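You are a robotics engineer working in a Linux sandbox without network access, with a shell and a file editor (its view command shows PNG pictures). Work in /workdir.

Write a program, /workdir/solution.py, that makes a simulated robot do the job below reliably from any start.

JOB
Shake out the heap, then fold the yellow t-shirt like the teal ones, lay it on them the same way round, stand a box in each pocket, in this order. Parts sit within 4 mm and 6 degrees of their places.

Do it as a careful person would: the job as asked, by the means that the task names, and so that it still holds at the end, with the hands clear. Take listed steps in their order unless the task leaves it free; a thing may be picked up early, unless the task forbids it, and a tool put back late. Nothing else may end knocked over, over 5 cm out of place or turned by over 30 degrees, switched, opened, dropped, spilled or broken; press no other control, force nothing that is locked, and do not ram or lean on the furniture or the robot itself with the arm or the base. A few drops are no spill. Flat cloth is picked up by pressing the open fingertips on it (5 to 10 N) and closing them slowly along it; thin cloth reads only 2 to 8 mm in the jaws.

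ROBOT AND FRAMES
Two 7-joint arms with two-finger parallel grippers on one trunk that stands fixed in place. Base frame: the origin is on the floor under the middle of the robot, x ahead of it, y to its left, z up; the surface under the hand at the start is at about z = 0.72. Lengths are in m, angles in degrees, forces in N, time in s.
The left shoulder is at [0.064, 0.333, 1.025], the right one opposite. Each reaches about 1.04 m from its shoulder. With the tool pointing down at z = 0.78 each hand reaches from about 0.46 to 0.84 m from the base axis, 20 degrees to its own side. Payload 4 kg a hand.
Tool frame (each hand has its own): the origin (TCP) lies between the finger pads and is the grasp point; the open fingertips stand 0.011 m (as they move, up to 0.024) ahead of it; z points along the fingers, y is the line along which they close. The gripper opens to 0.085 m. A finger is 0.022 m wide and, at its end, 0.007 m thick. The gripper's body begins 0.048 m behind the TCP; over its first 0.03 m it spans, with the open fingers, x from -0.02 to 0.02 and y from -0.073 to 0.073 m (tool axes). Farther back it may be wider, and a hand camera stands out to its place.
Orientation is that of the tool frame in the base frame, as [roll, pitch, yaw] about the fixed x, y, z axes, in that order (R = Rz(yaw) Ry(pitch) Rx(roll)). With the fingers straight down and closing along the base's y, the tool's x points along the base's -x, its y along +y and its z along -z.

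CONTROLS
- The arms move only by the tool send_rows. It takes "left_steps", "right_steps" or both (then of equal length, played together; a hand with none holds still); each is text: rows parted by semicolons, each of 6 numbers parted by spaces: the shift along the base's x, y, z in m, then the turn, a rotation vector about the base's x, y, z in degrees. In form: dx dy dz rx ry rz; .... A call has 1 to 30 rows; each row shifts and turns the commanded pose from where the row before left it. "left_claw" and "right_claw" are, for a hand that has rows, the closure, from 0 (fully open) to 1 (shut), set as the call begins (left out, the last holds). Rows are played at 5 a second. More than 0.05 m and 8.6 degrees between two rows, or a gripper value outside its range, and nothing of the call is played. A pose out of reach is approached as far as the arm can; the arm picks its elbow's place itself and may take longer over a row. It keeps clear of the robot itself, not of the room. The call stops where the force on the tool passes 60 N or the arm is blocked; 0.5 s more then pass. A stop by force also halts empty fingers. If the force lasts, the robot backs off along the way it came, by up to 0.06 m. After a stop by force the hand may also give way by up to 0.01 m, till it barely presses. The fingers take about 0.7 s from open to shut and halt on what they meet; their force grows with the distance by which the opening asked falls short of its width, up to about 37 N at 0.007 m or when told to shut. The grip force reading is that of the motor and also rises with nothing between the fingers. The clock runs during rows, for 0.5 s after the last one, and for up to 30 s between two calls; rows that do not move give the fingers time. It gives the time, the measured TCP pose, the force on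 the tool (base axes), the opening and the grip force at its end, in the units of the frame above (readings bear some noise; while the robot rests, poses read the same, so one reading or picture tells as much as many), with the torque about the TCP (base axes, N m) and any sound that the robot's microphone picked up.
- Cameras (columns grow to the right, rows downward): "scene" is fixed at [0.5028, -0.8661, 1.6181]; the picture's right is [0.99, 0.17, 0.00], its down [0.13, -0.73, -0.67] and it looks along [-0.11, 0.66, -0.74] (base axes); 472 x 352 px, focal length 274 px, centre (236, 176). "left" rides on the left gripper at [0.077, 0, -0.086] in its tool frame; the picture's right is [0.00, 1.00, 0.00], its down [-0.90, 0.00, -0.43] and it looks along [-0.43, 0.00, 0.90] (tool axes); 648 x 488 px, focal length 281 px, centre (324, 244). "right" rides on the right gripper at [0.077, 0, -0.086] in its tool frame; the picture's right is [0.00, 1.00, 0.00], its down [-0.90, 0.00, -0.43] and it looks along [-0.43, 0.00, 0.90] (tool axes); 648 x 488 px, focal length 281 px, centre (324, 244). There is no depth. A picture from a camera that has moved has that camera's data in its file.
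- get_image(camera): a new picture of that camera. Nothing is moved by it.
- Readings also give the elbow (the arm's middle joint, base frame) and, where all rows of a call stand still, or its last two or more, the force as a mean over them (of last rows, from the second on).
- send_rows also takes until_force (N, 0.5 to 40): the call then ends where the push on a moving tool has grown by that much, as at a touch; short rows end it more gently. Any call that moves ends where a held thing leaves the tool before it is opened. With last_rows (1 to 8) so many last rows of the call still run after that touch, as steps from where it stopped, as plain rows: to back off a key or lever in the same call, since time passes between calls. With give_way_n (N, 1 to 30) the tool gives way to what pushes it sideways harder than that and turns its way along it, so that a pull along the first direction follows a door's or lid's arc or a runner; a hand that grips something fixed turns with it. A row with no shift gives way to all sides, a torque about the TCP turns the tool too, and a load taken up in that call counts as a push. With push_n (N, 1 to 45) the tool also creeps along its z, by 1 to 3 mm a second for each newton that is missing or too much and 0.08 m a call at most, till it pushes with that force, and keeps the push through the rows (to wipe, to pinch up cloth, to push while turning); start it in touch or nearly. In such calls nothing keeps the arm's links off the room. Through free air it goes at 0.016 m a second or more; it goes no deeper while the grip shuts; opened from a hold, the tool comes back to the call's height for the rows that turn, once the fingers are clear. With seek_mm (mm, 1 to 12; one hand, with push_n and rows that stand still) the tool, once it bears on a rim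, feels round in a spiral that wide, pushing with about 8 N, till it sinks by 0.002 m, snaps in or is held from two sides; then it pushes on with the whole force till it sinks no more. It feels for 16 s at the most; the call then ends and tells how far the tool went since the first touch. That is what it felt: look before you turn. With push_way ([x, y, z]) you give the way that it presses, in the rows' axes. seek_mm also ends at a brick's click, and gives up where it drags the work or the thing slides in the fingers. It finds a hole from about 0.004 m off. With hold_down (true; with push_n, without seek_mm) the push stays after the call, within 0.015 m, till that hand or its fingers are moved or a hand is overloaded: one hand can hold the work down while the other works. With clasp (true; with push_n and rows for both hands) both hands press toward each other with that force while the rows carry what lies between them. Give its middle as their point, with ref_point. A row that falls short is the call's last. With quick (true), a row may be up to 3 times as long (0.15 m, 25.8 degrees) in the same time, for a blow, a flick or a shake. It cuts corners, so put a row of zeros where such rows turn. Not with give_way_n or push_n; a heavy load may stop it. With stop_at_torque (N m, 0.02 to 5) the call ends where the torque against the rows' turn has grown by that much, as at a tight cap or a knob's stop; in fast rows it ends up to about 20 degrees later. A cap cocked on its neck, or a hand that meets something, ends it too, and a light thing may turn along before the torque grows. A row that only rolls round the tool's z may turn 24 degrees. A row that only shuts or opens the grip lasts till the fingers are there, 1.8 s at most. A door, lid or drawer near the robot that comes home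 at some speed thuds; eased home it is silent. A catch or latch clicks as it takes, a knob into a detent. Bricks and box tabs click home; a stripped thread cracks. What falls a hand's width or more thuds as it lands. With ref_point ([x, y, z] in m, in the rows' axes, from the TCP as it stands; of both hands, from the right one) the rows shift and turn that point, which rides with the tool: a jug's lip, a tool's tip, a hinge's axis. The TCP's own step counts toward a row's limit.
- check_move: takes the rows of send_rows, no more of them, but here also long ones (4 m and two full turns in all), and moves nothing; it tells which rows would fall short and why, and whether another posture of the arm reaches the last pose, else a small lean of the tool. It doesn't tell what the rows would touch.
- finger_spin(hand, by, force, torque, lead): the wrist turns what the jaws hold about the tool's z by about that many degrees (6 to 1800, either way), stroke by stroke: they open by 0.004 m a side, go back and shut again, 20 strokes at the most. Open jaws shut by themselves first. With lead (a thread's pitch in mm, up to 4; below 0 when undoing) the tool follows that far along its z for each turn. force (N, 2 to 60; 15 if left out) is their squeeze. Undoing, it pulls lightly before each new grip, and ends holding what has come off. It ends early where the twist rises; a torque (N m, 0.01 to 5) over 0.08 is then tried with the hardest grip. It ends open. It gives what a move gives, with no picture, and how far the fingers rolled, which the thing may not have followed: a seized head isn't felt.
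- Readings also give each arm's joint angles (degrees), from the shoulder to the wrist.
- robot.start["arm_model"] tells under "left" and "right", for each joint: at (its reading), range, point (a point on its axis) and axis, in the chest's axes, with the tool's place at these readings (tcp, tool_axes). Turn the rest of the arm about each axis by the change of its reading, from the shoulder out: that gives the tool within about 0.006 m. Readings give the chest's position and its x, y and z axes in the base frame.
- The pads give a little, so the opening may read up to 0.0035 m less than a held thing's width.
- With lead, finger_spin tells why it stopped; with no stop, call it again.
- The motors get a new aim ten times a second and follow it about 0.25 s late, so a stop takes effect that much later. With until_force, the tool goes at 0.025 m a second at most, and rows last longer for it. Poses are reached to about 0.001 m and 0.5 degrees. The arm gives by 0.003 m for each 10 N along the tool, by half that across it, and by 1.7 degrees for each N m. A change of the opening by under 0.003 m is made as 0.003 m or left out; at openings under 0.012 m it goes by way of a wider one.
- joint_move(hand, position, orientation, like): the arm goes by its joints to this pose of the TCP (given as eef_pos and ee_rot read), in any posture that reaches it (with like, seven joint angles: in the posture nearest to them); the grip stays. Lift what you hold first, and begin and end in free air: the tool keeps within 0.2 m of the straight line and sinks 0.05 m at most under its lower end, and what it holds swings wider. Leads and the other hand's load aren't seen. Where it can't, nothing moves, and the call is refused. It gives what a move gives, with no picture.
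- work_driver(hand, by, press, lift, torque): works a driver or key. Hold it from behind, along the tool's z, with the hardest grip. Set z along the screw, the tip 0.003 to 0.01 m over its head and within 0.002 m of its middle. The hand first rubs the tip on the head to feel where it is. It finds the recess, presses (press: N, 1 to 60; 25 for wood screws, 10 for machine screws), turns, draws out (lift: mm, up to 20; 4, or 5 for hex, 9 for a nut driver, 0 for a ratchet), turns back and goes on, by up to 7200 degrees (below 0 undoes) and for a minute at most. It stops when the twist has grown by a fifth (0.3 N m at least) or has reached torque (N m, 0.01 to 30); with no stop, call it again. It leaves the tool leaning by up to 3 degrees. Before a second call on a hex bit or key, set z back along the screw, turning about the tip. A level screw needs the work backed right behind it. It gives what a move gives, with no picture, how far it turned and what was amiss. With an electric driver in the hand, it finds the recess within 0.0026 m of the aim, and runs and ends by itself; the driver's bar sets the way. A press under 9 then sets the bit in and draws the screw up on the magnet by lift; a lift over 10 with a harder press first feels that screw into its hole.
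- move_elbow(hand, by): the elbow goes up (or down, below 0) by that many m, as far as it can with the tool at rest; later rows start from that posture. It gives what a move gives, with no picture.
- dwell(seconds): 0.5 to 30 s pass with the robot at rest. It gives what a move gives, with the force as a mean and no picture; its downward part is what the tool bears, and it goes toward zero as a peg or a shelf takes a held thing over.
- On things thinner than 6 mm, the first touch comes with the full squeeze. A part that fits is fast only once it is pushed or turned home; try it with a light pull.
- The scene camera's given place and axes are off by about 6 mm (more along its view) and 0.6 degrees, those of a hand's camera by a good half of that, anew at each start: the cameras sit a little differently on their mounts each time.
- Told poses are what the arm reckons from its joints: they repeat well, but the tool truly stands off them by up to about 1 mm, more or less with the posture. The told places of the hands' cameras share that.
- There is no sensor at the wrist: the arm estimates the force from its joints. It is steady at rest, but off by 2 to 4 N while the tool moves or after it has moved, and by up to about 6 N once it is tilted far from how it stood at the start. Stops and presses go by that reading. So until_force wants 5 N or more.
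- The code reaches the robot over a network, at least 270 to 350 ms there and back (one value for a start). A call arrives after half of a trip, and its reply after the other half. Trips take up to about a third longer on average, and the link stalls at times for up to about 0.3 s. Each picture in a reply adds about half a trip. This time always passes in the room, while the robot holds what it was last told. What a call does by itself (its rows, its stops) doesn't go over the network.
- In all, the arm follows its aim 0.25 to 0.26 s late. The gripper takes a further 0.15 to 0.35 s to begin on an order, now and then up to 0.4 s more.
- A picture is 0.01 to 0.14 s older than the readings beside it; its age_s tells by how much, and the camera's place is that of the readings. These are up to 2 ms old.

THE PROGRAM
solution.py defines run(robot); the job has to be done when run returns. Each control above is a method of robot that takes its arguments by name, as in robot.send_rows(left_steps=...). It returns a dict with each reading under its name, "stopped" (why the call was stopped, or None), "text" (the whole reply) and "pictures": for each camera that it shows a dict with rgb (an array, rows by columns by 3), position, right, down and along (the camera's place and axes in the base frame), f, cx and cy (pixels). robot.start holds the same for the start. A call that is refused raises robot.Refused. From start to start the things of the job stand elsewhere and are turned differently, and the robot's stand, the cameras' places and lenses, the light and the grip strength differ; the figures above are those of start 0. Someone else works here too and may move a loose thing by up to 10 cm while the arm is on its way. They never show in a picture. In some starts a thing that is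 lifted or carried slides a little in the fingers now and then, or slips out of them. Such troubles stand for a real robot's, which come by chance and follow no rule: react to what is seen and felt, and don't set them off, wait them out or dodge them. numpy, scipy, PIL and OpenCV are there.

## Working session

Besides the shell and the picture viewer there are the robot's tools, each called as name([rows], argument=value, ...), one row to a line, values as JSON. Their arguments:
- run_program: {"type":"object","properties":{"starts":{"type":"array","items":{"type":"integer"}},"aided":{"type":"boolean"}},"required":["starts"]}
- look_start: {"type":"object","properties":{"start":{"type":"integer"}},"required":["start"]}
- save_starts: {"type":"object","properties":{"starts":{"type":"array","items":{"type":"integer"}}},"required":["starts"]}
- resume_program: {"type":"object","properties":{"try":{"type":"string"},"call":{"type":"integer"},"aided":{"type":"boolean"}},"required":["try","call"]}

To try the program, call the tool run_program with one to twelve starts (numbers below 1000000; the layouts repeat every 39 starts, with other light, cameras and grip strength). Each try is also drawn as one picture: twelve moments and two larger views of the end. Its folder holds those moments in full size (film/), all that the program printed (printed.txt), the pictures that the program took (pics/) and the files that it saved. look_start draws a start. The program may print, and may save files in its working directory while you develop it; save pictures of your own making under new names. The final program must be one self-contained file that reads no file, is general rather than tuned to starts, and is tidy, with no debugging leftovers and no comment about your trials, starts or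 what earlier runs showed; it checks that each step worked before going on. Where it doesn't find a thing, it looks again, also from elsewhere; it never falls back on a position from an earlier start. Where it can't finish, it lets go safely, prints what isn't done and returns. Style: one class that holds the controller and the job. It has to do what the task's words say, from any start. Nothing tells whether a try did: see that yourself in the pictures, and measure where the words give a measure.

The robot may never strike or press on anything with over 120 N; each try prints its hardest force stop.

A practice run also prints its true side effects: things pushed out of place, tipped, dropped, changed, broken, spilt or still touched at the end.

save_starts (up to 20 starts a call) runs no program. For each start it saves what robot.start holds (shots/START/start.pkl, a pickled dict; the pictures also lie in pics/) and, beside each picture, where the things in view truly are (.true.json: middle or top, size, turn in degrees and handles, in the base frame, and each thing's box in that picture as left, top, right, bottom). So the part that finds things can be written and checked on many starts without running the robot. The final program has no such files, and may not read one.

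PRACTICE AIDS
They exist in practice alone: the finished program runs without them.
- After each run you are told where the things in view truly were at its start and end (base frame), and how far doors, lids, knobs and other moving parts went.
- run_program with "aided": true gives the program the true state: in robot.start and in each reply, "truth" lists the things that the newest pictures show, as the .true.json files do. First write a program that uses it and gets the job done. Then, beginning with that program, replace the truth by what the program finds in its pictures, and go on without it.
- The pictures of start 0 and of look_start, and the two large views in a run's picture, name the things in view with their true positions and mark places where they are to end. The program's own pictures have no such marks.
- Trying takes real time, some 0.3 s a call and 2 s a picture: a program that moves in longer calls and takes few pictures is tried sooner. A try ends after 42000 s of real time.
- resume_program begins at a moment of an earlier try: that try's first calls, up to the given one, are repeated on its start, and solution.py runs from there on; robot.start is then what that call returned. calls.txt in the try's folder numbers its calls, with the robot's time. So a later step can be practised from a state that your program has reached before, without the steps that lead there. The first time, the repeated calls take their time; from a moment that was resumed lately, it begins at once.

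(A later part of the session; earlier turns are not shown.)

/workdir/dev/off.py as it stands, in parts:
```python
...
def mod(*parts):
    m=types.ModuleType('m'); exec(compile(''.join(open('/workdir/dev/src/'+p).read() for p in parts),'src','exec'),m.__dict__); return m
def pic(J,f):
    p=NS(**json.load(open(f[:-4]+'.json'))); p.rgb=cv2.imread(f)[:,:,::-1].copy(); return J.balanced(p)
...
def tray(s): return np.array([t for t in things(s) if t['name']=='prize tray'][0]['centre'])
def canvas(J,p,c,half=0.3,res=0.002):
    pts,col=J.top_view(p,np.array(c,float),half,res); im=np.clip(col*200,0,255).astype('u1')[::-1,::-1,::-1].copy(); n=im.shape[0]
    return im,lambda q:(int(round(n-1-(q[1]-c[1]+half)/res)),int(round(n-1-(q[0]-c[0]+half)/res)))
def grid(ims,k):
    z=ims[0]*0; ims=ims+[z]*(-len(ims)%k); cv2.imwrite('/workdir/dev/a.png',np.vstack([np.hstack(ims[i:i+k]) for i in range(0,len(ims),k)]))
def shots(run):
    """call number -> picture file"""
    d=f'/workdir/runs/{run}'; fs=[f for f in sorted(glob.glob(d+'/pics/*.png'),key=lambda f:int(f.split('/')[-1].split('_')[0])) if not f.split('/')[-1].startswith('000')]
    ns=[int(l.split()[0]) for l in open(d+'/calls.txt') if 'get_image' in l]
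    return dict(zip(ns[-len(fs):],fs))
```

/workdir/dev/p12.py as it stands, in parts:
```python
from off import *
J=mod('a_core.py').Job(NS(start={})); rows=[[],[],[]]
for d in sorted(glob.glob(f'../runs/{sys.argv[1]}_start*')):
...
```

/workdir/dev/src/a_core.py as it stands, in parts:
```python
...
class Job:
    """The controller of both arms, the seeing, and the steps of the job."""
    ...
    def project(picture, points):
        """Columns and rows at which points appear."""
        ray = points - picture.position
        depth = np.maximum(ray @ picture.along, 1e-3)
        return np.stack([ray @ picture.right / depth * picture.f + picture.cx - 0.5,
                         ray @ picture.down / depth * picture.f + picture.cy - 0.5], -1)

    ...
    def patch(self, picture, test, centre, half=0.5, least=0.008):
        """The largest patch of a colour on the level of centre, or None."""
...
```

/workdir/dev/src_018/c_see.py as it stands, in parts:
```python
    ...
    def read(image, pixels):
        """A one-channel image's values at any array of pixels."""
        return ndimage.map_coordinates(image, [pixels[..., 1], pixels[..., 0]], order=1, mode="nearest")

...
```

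View /workdir/dev/a.png

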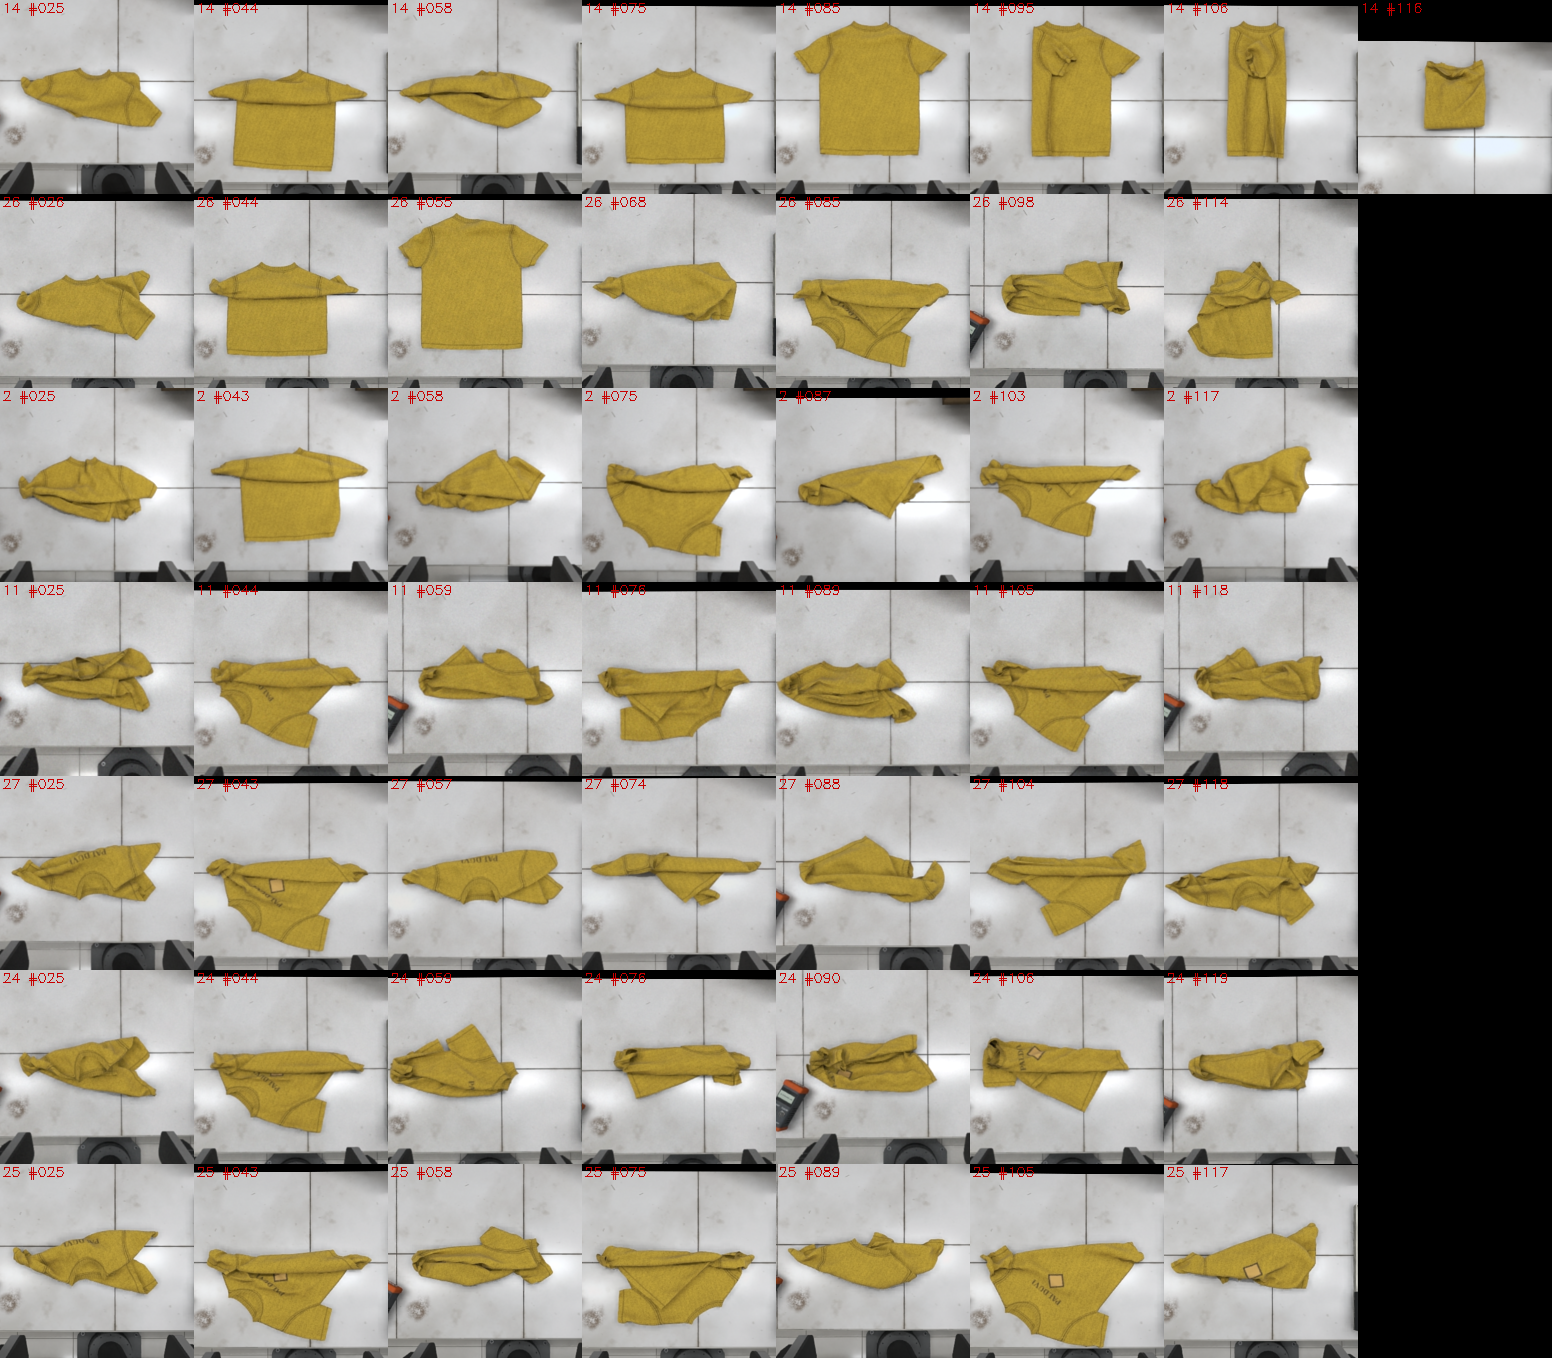

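```bash
cd /workdir/dev; cat > fv.py <<'E'
from off import *
import re
# fv.py run starts : flat, side1, side2, packet, on pile (top), side view
J=mod('a_core.py').Job(NS(start={})); ims=[]; n=190
for s in sys.argv[2].split(','):
    run=f'{sys.argv[1]}_start{s}'; S=shots(run); t=tray(int(s)); L=open(f'../runs/{run}/log.txt').read().split('\n'); r=[]
    ks=[int(l.split()[0][1:]) for l in L if ' u+ ' in l][-4:]
    for k in ks:
        p=pic(J,S[k]); sh=J.patch(p,J.is_yellow,np.array([t[0]+0.05,t[1]+0.45,0.722]),0.7); h=.25 if sh.area>.055 else .16
        r.append(cv2.resize(canvas(J,p,sh.centre,h,h/n)[0],(n,n),interpolation=cv2.INTER_AREA))
    r+=[r[0]*0]*(4-len(r))
    for k in [int(l.split()[0][1:]) for l in L if 'on pile' in l][:2]:
        r.append(cv2.resize(canvas(J,pic(J,S[k]),[t[0]+.057,t[1],.78],.16,.001)[0],(n,n),interpolation=cv2.INTER_AREA))
        p=pic(J,S[min(q for q in S if q>k)]); c=J.project(p,np.array([t[0]+.057,t[1],.78])); r.append(cv2.resize(cv2.getRectSubPix(p.rgb[:,:,::-1].copy(),(250,250),(float(c[0]),float(c[1]))),(n,n),interpolation=cv2.INTER_AREA))
    cv2.putText(r[0],s,(2,12),0,.45,(0,0,200),1); ims+=r+[r[0]*0]*(8-len(r))
grid(ims,8)
E
python3 fv.py 019 14,6,7,21,31,3; grep -l "last=hem" ../runs/*/log.txt | tr '\n' ' '; for s in 14 6 7 21 31; do grep -E "pinched|laid" ../runs/019_start$s/log.txt | tail -2 | sed -E 's/ t=[0-9]+//' | tr '\n' ' '; grep "pic right.*\]\]" ../runs/019_start$s/log.txt | tail -1 | cut -c1-100; done; grep -A4 "packet" ../runs/019_start14/log.txt | cut -c1-200;  grep " u+ " ../runs/019_start3/log.txt
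```

```text
../runs/010_start14/log.txt ../runs/010_start27/log.txt ../runs/010_start35/log.txt ../runs/010_start38/log.txt ../runs/011_start11/log.txt ../runs/011_start13/log.txt ../runs/011_start14/log.txt ../runs/011_start2/log.txt ../runs/011_start21/log.txt ../runs/011_start25/log.txt ../runs/011_start27/log.txt ../runs/011_start28/log.txt ../runs/011_start6/log.txt ../runs/011_start8/log.txt ../runs/011_start9/log.txt #94 pinched | r [592, 118, 756, 91, 0, 0] F[1, 0, -2] gap 0.0035 j[21, -20, -122, 73] #97 laid | r [669, -75, 1029, 178, -16, 8] F[1, 0, 0] gap 0.0035 j[63, -82, -24, 117] #74 pinched | r [488, 76, 757, 92, 0, 0] F[1, 0, -1] gap 0.0067 j[12, -13, -123, 51] #77 laid | r [392, -379, 800, -90, 18, -9] F[-1, 0, 3] gap 0.0064 j[-28, 21, 92, -2]   #89 pic right open 0.25 top 0.808 mid [0.471, -0.381, 0.782] size [0.158 0.215] neck [0.584, -0.36
#71 pinched | r [523, 86, 756, 89, 0, 0] F[-1, -1, -1] gap 0.0049 j[16, -16, -123, 58] #74 laid | r [443, -376, 797, -90, 24, 0] F[0, 0, 2] gap 0.0043 j[-1, 17, 83, -14]   #85 pic right open 0.27 top 0.824 mid [0.539, -0.382, 0.785] size [0.165 0.176] neck [0.615, -0.36
#70 pinched | r [544, -116, 758, 89, 0, 0] F[1, -2, 0] gap 0.0060 j[14, -16, -103, 44] #73 laid | r [426, -579, 797, -89, 30, 0] F[2, -4, 4] gap 0.0036 j[-36, 8, 134, -5]   #84 pic right open 0.25 top 0.821 mid [0.528, -0.578, 0.787] size [0.165 0.174] neck [0.595, -0.57
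#74 pinched | r [499, 66, 756, 95, 0, 0] F[-1, 0, -1] gap 0.0060 j[12, -12, -119, 51] #77 laid | r [394, -381, 796, -89, 18, -8] F[2, -1, 6] gap 0.0060 j[-27, 18, 95, -3]   #88 pic right open 0.27 top 0.818 mid [0.469, -0.381, 0.783] size [0.194 0.199] neck [0.559, -0.34
#88 t=257 packet namespace(origin=array([0.68150371, 0.11974742, 0.723     ]), up=array([0.99987034, 0.01610299, 0.        ]), across=array([-0.01610299,  0.99987034,  0.        ]), length=0.213923424
  #90 pic right open 0.26 top 0.763 mid [0.67, 0.114, 0.733] size [0.163 0.204] neck [0.774, 0.108, 0.722]
#90 t=259 pile namespace(middle=array([ 0.56794697, -0.32764542,  0.766     ]), up=array([0.99996509, 0.00835611, 0.        ]), length=0.21217434108257294, width=0.17408254742622375)
#92 t=268 press | r [594, 120, 749, 91, -1, 0] F[0, -4, 8] gap 0.0456 j[21, -21, -122, 72]
#94 t=272 pinched | r [592, 118, 756, 91, 0, 0] F[1, 0, -2] gap 0.0035 j[21, -20, -122, 73]
#39 t=112 v -0.002 0.426 u+ [160, 158, 158, 156, 157, 156, 220, 228, 162] u- [159, 159, 159, 159, 158, 157, 222, 243, 169]
#47 t=139 v -0.010 0.421 u+ [49, 54, 60, 64, 67, 69, 69, 71, 69] u- [185, 185, 183, 183, 182, 180, 246, 266, 193]
```

View /workdir/dev/a.png

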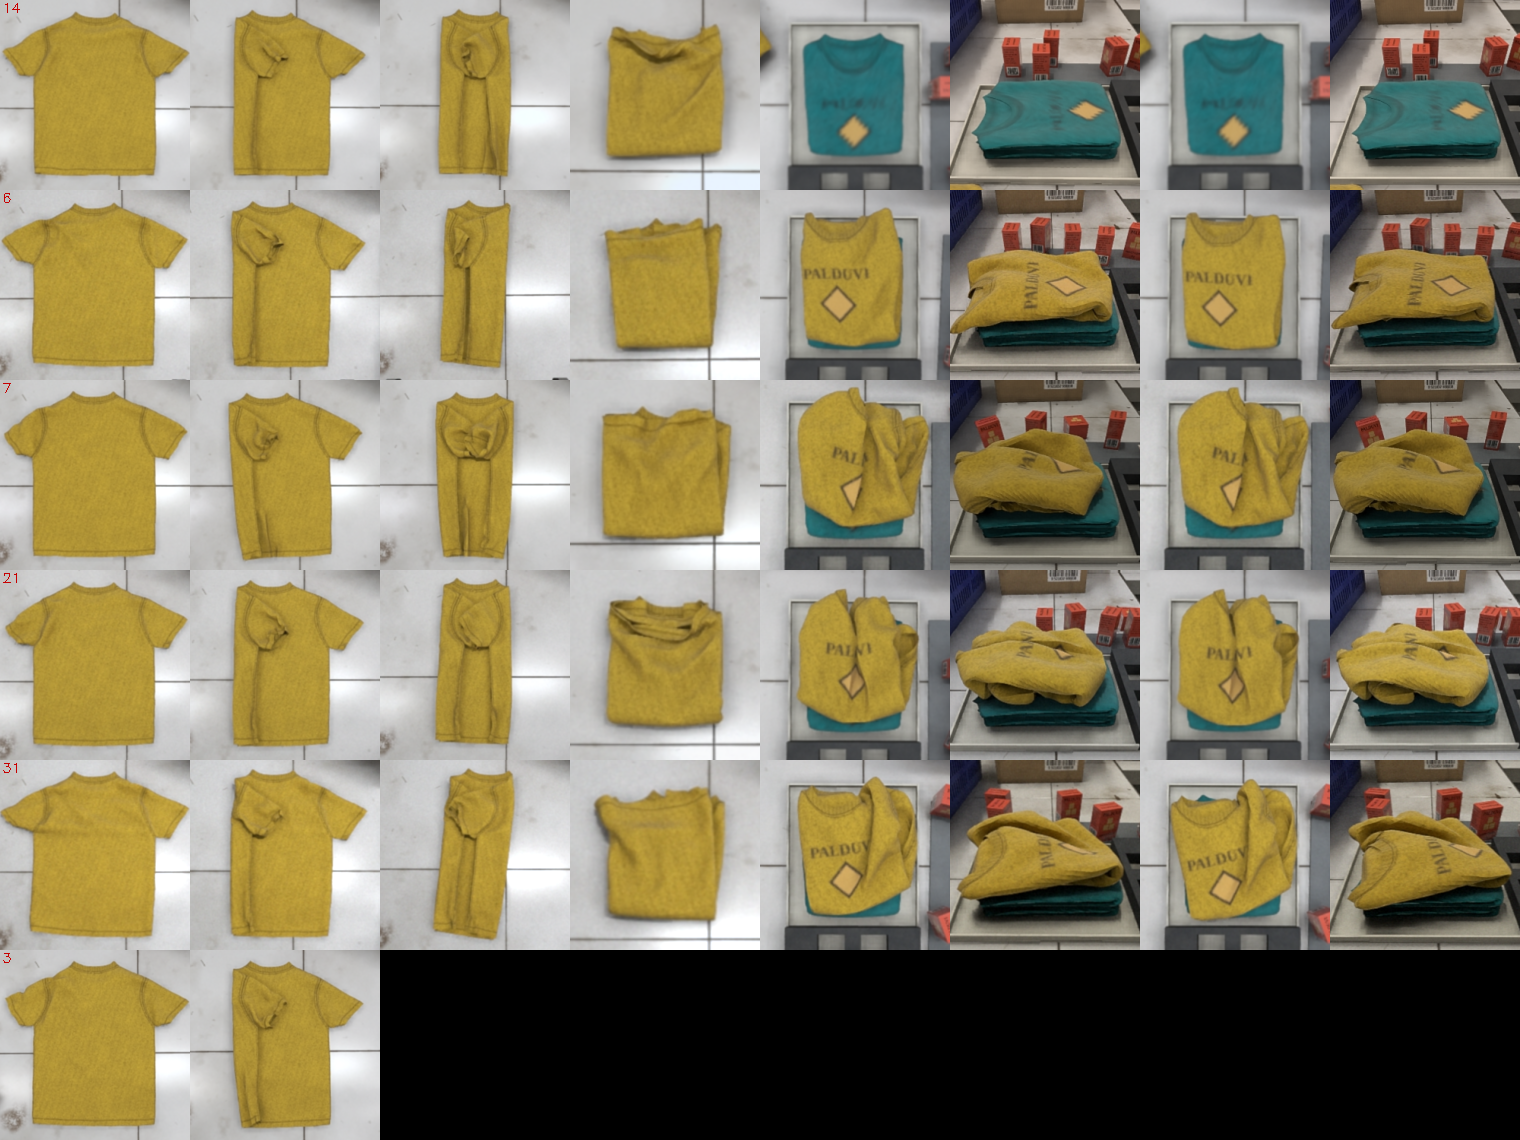

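```bash
cd /workdir; wc -l dev/src/*; cat dev/src/a_core.py
```

```text
  444 dev/src/a_core.py
  378 dev/src/b_cloth.py
  163 dev/src/c_see.py
  330 dev/src/d_boxes.py
   12 dev/src/x1.py
    5 dev/src/x2.py
    5 dev/src/x3.py
   11 dev/src/x4.py
   36 dev/src/z_dev.py
 1384 total
"""Shake out and fold the yellow t-shirt, lay it on the teal pile, stand a box in each pocket."""
from types import SimpleNamespace

import cv2
import numpy as np
from scipy import ndimage
from scipy.optimize import least_squares
from scipy.spatial.transform import Rotation

HANDS = ("left", "right")
SIDE = {"left": 1, "right": -1}
OTHER = {"left": "right", "right": "left"}
X, Y, Z = np.eye(3)
TABLE = 0.72

# The robot
SHOULDER = {h: np.array([0.062, 0.332 * SIDE[h], 1.025]) for h in HANDS}
UPPER_ARM, FOREARM, WRIST = 0.4208, 0.3143, 0.3095
CAMERA = np.array([0.077, 0.0, -0.086])
MAX_OPENING = 0.085
TIP = 0.022                 # from the TCP to the ends of nearly shut fingers
CLEAR_ROWS = 285            # below this row a hand camera sees its own fingers

# The shirt
BODY_HALF_WIDTH, BODY_LENGTH = 0.16, 0.44
NECK_LINE = np.array([(0, -0.011), (0.025, -0.009), (0.051, 0), (0.094, -0.024), (0.131, -0.04)])
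FOLD_LINE = 0.101           # from the shirt's middle to where its sides are turned over
PILE_TOP = TABLE + 0.046

# The boxes (width, depth, height) and the block of pockets (across it, toward the pile)
BOX, BOX_ROUNDING = np.array([0.048, 0.034, 0.062]), 0.001
POCKET, BLOCK = np.array([0.0506, 0.0365, 0]), np.array([0.25, 0.12, 0])
POCKETS = np.array([(0.04, 0.057, 0), (-0.04, 0.057, 0), (0.08, 0, 0), (0, 0, 0), (-0.08, 0, 0)])
BLOCK_MIDDLE = np.array([0, 0.028, 0])
POCKET_DEPTH, POCKET_RIM = 0.022, TABLE + 0.026
SEATED_TOP = POCKET_RIM - POCKET_DEPTH + BOX[2]
CARRY_HEIGHT = TABLE + 0.16
SQUEEZE = 0.0045            # by this much the jaws are asked to close on a box, which is easily crushed


class Job:
    """The controller of both arms, the seeing, and the steps of the job."""

    class Failed(Exception):
        """A step did not do what it should."""

    def __init__(self, robot):
        self.robot = robot
        self.now = dict(robot.start)
        self.pile = self.collar = self.block = self.first_block = None
        self.gripping = False
        self.chance = np.random.default_rng(0)
        self.mount = {"left": np.zeros(6), "right": np.zeros(6), "scene": np.zeros(6)}

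    # ------------------------------------------------------------------ geometry

    @staticmethod
    def way(azimuth):
        return np.array([np.cos(np.radians(azimuth)), np.sin(np.radians(azimuth)), 0.0])

    @staticmethod
    def azimuth(v):
        return np.degrees(np.arctan2(v[1], v[0]))

    @staticmethod
    def unit(v):
        return v / np.linalg.norm(v)

    @staticmethod
    def wrap(angle, period=360):
        return (angle + period / 2) % period - period / 2

    @staticmethod
    def at(point, z):
        return np.array([point[0], point[1], z])

    @staticmethod
    def slant(toward, angle):
        """The direction that leans from straight down toward a level direction."""
        return np.sin(np.radians(angle)) * toward - np.cos(np.radians(angle)) * Z

    @staticmethod
    def frame(angles):
        """Tool axes for (yaw, tilt, lean). The jaws close along yaw + 90 degrees; tilt lifts
        that line out of the level, and lean swings the fingertips about it, toward yaw."""
        return Rotation.from_euler("ZXY", np.asarray(angles) * [1, 1, -1], degrees=True).as_matrix() * [-1, 1, -1]

    @staticmethod
    def as_pose(tcp, axes):
        """The TCP and the tool's axes as x, y, z, yaw, tilt, lean."""
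        angles = np.arctan2([-axes[0, 1], axes[2, 1], -axes[2, 0]], [axes[1, 1], np.hypot(*axes[:2, 1]), -axes[2, 2]])
        return np.r_[tcp, np.degrees(angles)]

    @staticmethod
    def finger_drop(axes, opening):
        """How far the lowest corner of the fingertips lies under the TCP."""
        ahead = 0.0235 - 0.0125 * (opening / MAX_OPENING) ** 2.6
        return -axes[..., 2, 2] * ahead + abs(axes[..., 2, 0]) * 0.011 + abs(axes[..., 2, 1]) * (opening / 2 + 0.004)

    @staticmethod
    def posture(hand, tcp, axes):
        """Shoulder-to-wrist distance, wrist bend and wrist roll with the elbow up."""
        def dot(a, b):
            return (a * b).sum(-1, keepdims=True)

        along = axes[..., 2]
        arm = tcp - WRIST * along - SHOULDER[hand]
        distance = np.linalg.norm(arm, axis=-1, keepdims=True)
        out = arm / distance
        up = Z - out * out[..., 2:]
        up /= np.linalg.norm(up, axis=-1, keepdims=True) + 1e-9
        span = np.clip(distance, 0.15, UPPER_ARM + FOREARM - 1e-4)
        foot = (UPPER_ARM ** 2 - FOREARM ** 2 + span ** 2) / (2 * span)
        fore = (out * (span - foot) - up * np.sqrt(UPPER_ARM ** 2 - foot ** 2)) / FOREARM
        bend = np.degrees(np.arccos(np.clip(dot(fore, along), -1, 1)))
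        roll = np.degrees(np.arctan2(-dot(fore, axes[..., 1]), dot(fore, axes[..., 0])))
        return distance[..., 0], bend[..., 0], roll[..., 0]

    def strain(self, hand, tcp, axes):
        """Zero where the arm reaches the pose with room to spare, clear of the table, of the
        robot's trunk and of the tall things that stand behind the tray and to its right."""
        distance, bend, roll = self.posture(hand, tcp, axes)
        camera, wrist = tcp + axes @ CAMERA, tcp - WRIST * axes[..., 2]
        excess = [1000 * (distance - 0.708), 1000 * (0.262 - distance), 3 * (bend - 108), abs(roll) - 160,
                  1000 * (TABLE + 0.052 - camera[..., 2]), 1000 * np.minimum(0.24 - wrist[..., 0], 1.2 - wrist[..., 2])]
        if self.pile is not None:
            for point in (camera, wrist):
                excess.append(1000 * ((point - self.pile - [0.165, 0.3, 0.06]) * [1, -1, 1]).min(-1))
                excess.append(1000 * (self.pile[1] - 0.44 - point[..., 1]))
        return sum(np.maximum(e, 0) for e in excess)

    def fit(self, hand, place, wish, yaw, level=False):
        """The pose with the fingertips at place that leans from the wished finger direction no more than
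        the arm's reach demands, and its cost. With level, the jaws keep the wish's own tilt if they can."""
        tilt, lean = (g.ravel() for g in np.meshgrid(np.arange(-60, 61, 3.0), np.arange(-66, 67, 3.0)))
        angles = np.c_[np.full_like(tilt, yaw), tilt, lean]
        axes = self.frame(angles)
        tcp = place - TIP * axes[..., 2]
        tcp[:, 2] = place[2] + self.finger_drop(axes, 0)
        cost = np.degrees(np.arccos(np.clip(axes[..., 2] @ self.unit(wish), -1, 1))) + 100 * self.strain(hand, tcp, axes)
        if level:
            cost += 30 * abs(tilt - 3 * round(np.degrees(np.arcsin(self.unit(wish) @ self.way(yaw + 90))) / 3))
        k = np.argmin(cost)
        return np.r_[tcp[k], angles[k]], cost[k] + 0.05 * abs(self.posture(hand, tcp[k], axes[k])[2])

    def plan(self, hand, points, closing, slack=0, camera=None):
        """Poses that take the fingertips through points of (place, wished finger direction[, turn]).
        The jaws close along the azimuth `closing`, give or take `slack`; `camera` is its better side."""
        options = []
        for offset in np.arange(-slack, slack + 1, 15.0):
            for yaw in (closing + offset - 90, closing + offset + 90):
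                poses, costs = zip(*(self.fit(hand, place, wish, yaw + sum(turn), level=i == 0)
                                     for i, (place, wish, *turn) in enumerate(points)))
                wrong_side = camera is not None and self.way(yaw) @ camera > 0
                options.append((np.mean(costs) + 0.5 * abs(offset) + 40 * wrong_side, list(poses)))
        return min(options, key=lambda option: option[0])[1]

    def view_pose(self, hand, target, distance, slope=12):
        """The pose from which the hand's camera sees the target in the clear part of its picture."""
        options = []
        for more in range(-18, 40, 3):
            heading = self.azimuth(target - SHOULDER[hand]) * np.clip(more / 9, 0, 1)
            angles = np.array([heading + 180, 0, -(slope + more + 10)])
            axes = self.frame(angles)
            tcp = target - distance * self.slant(self.way(heading), slope + more) - axes @ CAMERA
            options.append((100 * self.strain(hand, tcp, axes) + abs(more), np.r_[tcp, angles]))
        return min(options, key=lambda option: option[0])[1]

    # ------------------------------------------------------------------ moving

    def pose(self, hand):
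        """The hand's pose as x, y, z, yaw, tilt, lean."""
        axes = Rotation.from_euler("xyz", self.now[hand + "_ee_rot"], degrees=True).as_matrix()
        return self.as_pose(self.now[hand + "_eef_pos"], axes)

    def shifted(self, hand, shift):
        return self.pose(hand) + np.r_[shift, 0, 0, 0]

    def eased(self, hand, shift):
        """The shifted pose, leaning a little where the arm would otherwise run out of reach."""
        pose = self.shifted(hand, shift)
        axes = self.frame(pose[3:])
        if self.strain(hand, pose[:3], axes) < 8:
            return pose
        place = self.at(pose[:3] + TIP * axes[:, 2], pose[2] - self.finger_drop(axes, 0))
        return self.fit(hand, place, axes[:, 2], pose[3])[0]

    def fingertips(self, hand):
        pose = self.pose(hand)
        return pose[:3] + TIP * self.frame(pose[3:])[:, 2]

    def gap(self, hand):
        return self.now[hand + "_finger_gap"]

    def unwound(self, hand, pose):
        """The same pose with its yaw within the wrist's one turn."""
        pose = np.array(pose, float)
        wrist = pose[:3] - WRIST * self.frame(pose[3:])[:, 2]
        neutral = 180 + np.clip(self.azimuth(wrist - SHOULDER[hand]), -100, 100)
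        pose[3] = neutral + self.wrap(pose[3] - neutral)
        return pose

    def send(self, rows, openings=None, **options):
        """Plays rows of any number. Returns why they were stopped, or None."""
        claws = {h + "_claw": float(np.clip(1 - w / MAX_OPENING, 0, 1)) for h, w in (openings or {}).items()}
        for first in range(0, len(next(iter(rows.values()))), 30):
            steps = {h + "_steps": ";".join(" ".join(f"{v:.5f}" for v in row) for row in r[first:first + 30])
                     for h, r in rows.items()}
            self.now.update(self.robot.send_rows(**steps, **claws, **options))
            if self.now["stopped"]:
                break
        return self.now["stopped"]

    def move(self, ways, openings=None, step=0.045, rest=0, **options):
        """Takes the hands through their lists of poses together, in straight lines."""
        tracks = {h: [self.unwound(h, self.pose(h))] for h in ways}
        for goals in zip(*ways.values()):
            legs = {h: (tracks[h][-1], self.unwound(h, goal)) for h, goal in zip(ways, goals)}
            count = int(max(max(np.linalg.norm((b - a)[:3]) / step, self.turn_bound(b - a) / 8.2)
                            for a, b in legs.values())) + 1
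            for h, (a, b) in legs.items():
                tracks[h] += [a + (b - a) * (i + 1) / count for i in range(count)]
        rows = {}
        for h, track in tracks.items():
            track = np.array(track + track[-1:] * rest)
            turned = Rotation.from_matrix(self.frame(track[:, 3:]))
            rows[h] = np.c_[np.diff(track[:, :3], axis=0), (turned[1:] * turned[:-1].inv()).as_rotvec(degrees=True)]
        return self.send(rows, openings, **options)

    @staticmethod
    def turn_bound(change):
        """No turn that changes yaw, tilt and lean by this much is larger."""
        yaw, tilt, lean = abs(change[3:])
        return np.hypot(tilt, yaw + lean)

    def go(self, ways, openings=None, **options):
        """A move that has to get through."""
        stopped = self.move(ways, openings, **options)
        if stopped:
            raise self.Failed(f"a move was stopped: {stopped}")

    def jaws(self, openings, rows=1):
        self.send({h: np.zeros((rows, 6)) for h in openings}, openings)

    def swing_to(self, hand, pose):
        """Goes to a pose by the joints, ending with the elbow up and the wrist unwound."""
        axes = self.frame(pose[3:])
        _, bend, roll = self.posture(hand, pose[:3], axes)
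        heading = self.azimuth(pose[:3] - WRIST * axes[:, 2] - SHOULDER[hand])
        like = [-SIDE[hand] * heading, 35, 0, 80, 0, bend, SIDE[hand] * roll]
        try:
            self.now.update(self.robot.joint_move(
                hand=hand, position=pose[:3].tolist(), like=[float(v) for v in like],
                orientation=Rotation.from_matrix(axes).as_euler("xyz", degrees=True).tolist()))
        except self.robot.Refused:
            self.go({hand: [pose]})

    def stand(self, poses):
        """Takes empty hands to poses in free air, and puts right a wrist or an elbow that has turned over."""
        self.move({h: [pose] for h, pose in poses.items()}, dict.fromkeys(poses, MAX_OPENING))
        for h, pose in poses.items():
            joints = self.wrap(np.array(self.now[h + "_joint angles"]))
            if max(abs(joints[[2, 4]])) > 60 or joints[5] < 0 or np.linalg.norm((self.pose(h) - pose)[:3]) > 0.02:
                print("reset", h, joints.round())
                self.swing_to(h, pose)

    # ------------------------------------------------------------------ seeing

    def picture(self, camera):
        """A new picture, with its colours measured against the pale table."""
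        picture = SimpleNamespace(**self.robot.get_image(camera=camera)["pictures"][camera])
        return self.remounted(self.balanced(picture), self.mount[camera])

    @staticmethod
    def balanced(picture):
        for name in ("position", "right", "down", "along"):
            setattr(picture, name, np.array(getattr(picture, name), float))
        colour = cv2.GaussianBlur(np.asarray(picture.rgb, np.float32), (0, 0), 0.7) + 4
        sample = colour[:CLEAR_ROWS:4, ::4].reshape(-1, 3)
        pale = (sample.max(1) < 1.35 * sample.min(1)) & (sample.mean(1) >= np.percentile(sample.mean(1), 60))
        picture.colour = colour / np.median(sample[pale] if pale.any() else sample, axis=0)
        red, green, blue = cv2.split(picture.colour)
        redness = np.maximum(red - green - 0.5 * abs(green - blue), 0)
        orange = ndimage.binary_fill_holes(redness > 0.1)
        inner = ndimage.binary_erosion(orange, iterations=2)
        border = ndimage.distance_transform_edt(inner, return_distances=False, return_indices=True)
        picture.unprinted = np.where(inner, ndimage.maximum_filter(redness, 3)[tuple(border)], redness)
        picture.brightness, picture.redness, picture.orange = green, redness, np.float32(orange)
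        picture.glare = np.float32((green > 1.12) | (colour[..., 0] > 252))
        return picture

    @staticmethod
    def remounted(picture, change):
        """The picture with its camera shifted (m) and turned (rad) in its own axes."""
        axes = np.c_[picture.right, picture.down, picture.along]
        moved = SimpleNamespace(**vars(picture))
        moved.position = picture.position + axes @ change[:3]
        moved.right, moved.down, moved.along = (axes @ Rotation.from_rotvec(change[3:]).as_matrix()).T
        return moved

    @staticmethod
    def project(picture, points):
        """Columns and rows at which points appear."""
        ray = points - picture.position
        depth = np.maximum(ray @ picture.along, 1e-3)
        return np.stack([ray @ picture.right / depth * picture.f + picture.cx - 0.5,
                         ray @ picture.down / depth * picture.f + picture.cy - 0.5], -1)

    def sample(self, picture, points):
        """The colours at a grid of points; black outside the picture."""
        pixels = self.project(picture, points).astype(np.float32)
        return cv2.remap(picture.colour, pixels[..., 0], pixels[..., 1], cv2.INTER_LINEAR)

    def top_view(self, picture, centre, half, cell=0.002):
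        """The picture as seen from straight above, on the level of centre: (points, colours)."""
        ticks = np.arange(-half, half, cell)
        points = centre + ticks[:, None, None] * X + ticks[None, :, None] * Y
        return points, self.sample(picture, points)

    @staticmethod
    def is_yellow(c):
        return (c[..., 2] < 0.62 * c[..., 1]) & (c[..., 0] > 1.03 * c[..., 1]) & (c[..., 0] < 1.45 * c[..., 1])

    @staticmethod
    def is_teal(c):
        return (c[..., 0] < 0.62 * c[..., 1]) & (abs(c[..., 2] - 1.05 * c[..., 1]) < 0.13 * c[..., 1])

    def patch(self, picture, test, centre, half=0.5, least=0.008):
        """The largest patch of a colour on the level of centre, or None."""
        cell = 0.002
        points, colour = self.top_view(picture, centre, half, cell)
        mask = ndimage.binary_opening(ndimage.binary_closing(test(colour), iterations=2), iterations=1)
        labels, count = ndimage.label(ndimage.binary_fill_holes(mask))
        if count == 0:
            return None
        mask = labels == 1 + np.argmax(np.bincount(labels.ravel())[1:])
        if mask.sum() * cell ** 2 < least:
            return None
        rim = cv2.findContours(mask.astype(np.uint8), cv2.RETR_EXTERNAL, cv2.CHAIN_APPROX_NONE)[0][0][:, 0]
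        outline = self.resampled(points[rim[:, 1], rim[:, 0]], cell)
        pixels = self.project(picture, outline)
        whole = pixels.min() > 5 and pixels[:, 0].max() < 2 * picture.cx - 5 and pixels[:, 1].max() < CLEAR_ROWS + 5
        return SimpleNamespace(points=points[mask], colour=colour[mask], outline=outline, whole=whole,
                               centre=points[mask].mean(0), area=mask.sum() * cell ** 2)

    @staticmethod
    def resampled(outline, spacing):
        """A closed outline, smoothed, anticlockwise, with evenly spaced points."""
        outline = ndimage.gaussian_filter1d(outline, 1.0, axis=0, mode="wrap")
        if np.cross(outline, np.roll(outline, -1, axis=0))[:, 2].sum() < 0:
            outline = outline[::-1]
        closed = np.vstack([outline, outline[:1]])
        run = np.r_[0, np.cumsum(np.linalg.norm(np.diff(closed, axis=0), axis=1))]
        ticks = np.arange(0, run[-1], spacing)
        return np.stack([np.interp(ticks, run, closed[:, k]) for k in range(3)], -1)

    @staticmethod
    def corners(patch, arm=0.024, bluntest=140):
        """The outline's outward corners: where, how sharp, and which way is inward."""
        outline, k = patch.outline, int(arm / 0.002)
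        back, ahead = np.roll(outline, k, axis=0) - outline, np.roll(outline, -k, axis=0) - outline
        angle = np.degrees(np.arctan2(np.cross(ahead, back)[:, 2], (ahead * back).sum(1))) % 360
        peaks = (angle <= ndimage.minimum_filter1d(angle, 2 * k + 1, mode="wrap")) & (angle < bluntest)
        inward = (back + ahead) / (np.linalg.norm(back + ahead, axis=1, keepdims=True) + 1e-9)
        return [SimpleNamespace(index=i, place=outline[i], angle=angle[i], inward=inward[i])
                for i in np.flatnonzero(peaks)]

    def find_hem(self, shirt):
        """The shirt's frame from its hem, a straight edge between two straight sides, or None."""
        outline = shirt.outline
        rolled = np.vstack([outline] * 3)
        best = None
        candidates = self.corners(shirt, arm=0.04, bluntest=135)
        for a in candidates:
            for b in candidates:
                run = (b.index - a.index) % len(outline)
                if not 0.22 < np.linalg.norm(b.place - a.place) < 0.345 or run > 190:
                    continue
                i, j = a.index + len(outline), a.index + len(outline) + run
                edges = [self.fit_line(e) for e in (rolled[i - 90:i - 25], rolled[i + 20:j - 20], rolled[j + 25:j + 90])]
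                first, hem, second = edges
                if max(abs(first.way @ hem.way), abs(second.way @ hem.way)) > 0.4 or first.way @ second.way > -0.93:
                    continue
                ends = [self.crossing(first, hem), self.crossing(second, hem)]
                missing = [np.linalg.norm(outline - end, axis=1).min() for end in ends]
                rough = max(e.rough for e in edges)
                width = np.linalg.norm(ends[1] - ends[0])
                if rough < 0.008 and 0.265 < width < 0.35 and (best is None or rough < best.rough):
                    up = self.unit(second.way - first.way)
                    best = SimpleNamespace(ends=ends, missing=missing, rough=rough, width=width, up=up,
                                           across=np.cross(Z, up), origin=(ends[0] + ends[1]) / 2,
                                           skew=abs(up @ hem.way))
        return best

    def find_neck(self, shirt):
        """The shirt's frame from its neckline, a hollow between two sloping shoulders, or None."""
        tips, count = self.corners(shirt, arm=0.016, bluntest=155), len(shirt.outline)
        necks = []
        for a, b in zip(tips, tips[1:] + tips[:1]):
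            run = (b.index - a.index) % count
            if not 0.082 < np.linalg.norm(b.place - a.place) < 0.118 or run > 64:
                continue
            across = self.unit(b.place - a.place)
            neck = SimpleNamespace(origin=(a.place + b.place) / 2, across=across, up=np.cross(across, Z),
                                   line=shirt.outline[(a.index + np.arange(-70, run + 71)) % count])
            u, v = self.local(neck.line[50:-50], neck)
            misfit = v - np.interp(abs(u), *NECK_LINE.T)
            neck.rough = np.std(misfit - np.polyfit(u, misfit, 1)[0] * u)
            if neck.rough < 0.006 and v[len(v) // 2] < -0.004 and abs(self.local(shirt.centre, neck)[0]) < 0.05:
                necks.append(neck)
        return min(necks, key=lambda n: n.rough, default=None)

    @staticmethod
    def fit_line(points):
        middle = points.mean(0)
        way = np.linalg.svd(points - middle, full_matrices=False)[2][0]
        way = way * np.sign(way @ (points[-1] - points[0]))
        return SimpleNamespace(middle=middle, way=way, rough=abs((points - middle) @ np.cross(Z, way)).max())

    @staticmethod
    def crossing(a, b):
        normal = np.cross(Z, b.way)
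        return a.middle + a.way * ((b.middle - a.middle) @ normal) / (a.way @ normal)

    @staticmethod
    def local(points, frame):
        """Points as (across, up) in the shirt's frame."""
        return (points - frame.origin) @ frame.across, (points - frame.origin) @ frame.up

    def body_cover(self, shirt, hem):
        """The share of a flat shirt's body that the patch covers, on its poorer side."""
        u, v = self.local(shirt.points, hem)
        inside = (abs(u) < 0.15) & (v > 0.01) & (v < np.minimum(0.41, 0.44 - 0.4 * abs(u)))
        whole = 0.075 * 0.40 + 0.075 * 0.385
        return min((inside & (u * side > 0)).sum() for side in (1, -1)) * 0.002 ** 2 / whole

    def print_share(self, shirt, frame, low, high):
        """The share of a band down the shirt's middle that is printed rather than plain."""
        u, v = self.local(shirt.points, frame)
        band = shirt.colour[(abs(u) < 0.06) & (v > low) & (v < high)]
        if len(band) == 0:
            return 0.0
        blueness = band[:, 2] / band[:, 1]
        return float(np.mean(blueness > np.median(blueness) + 0.1))
```

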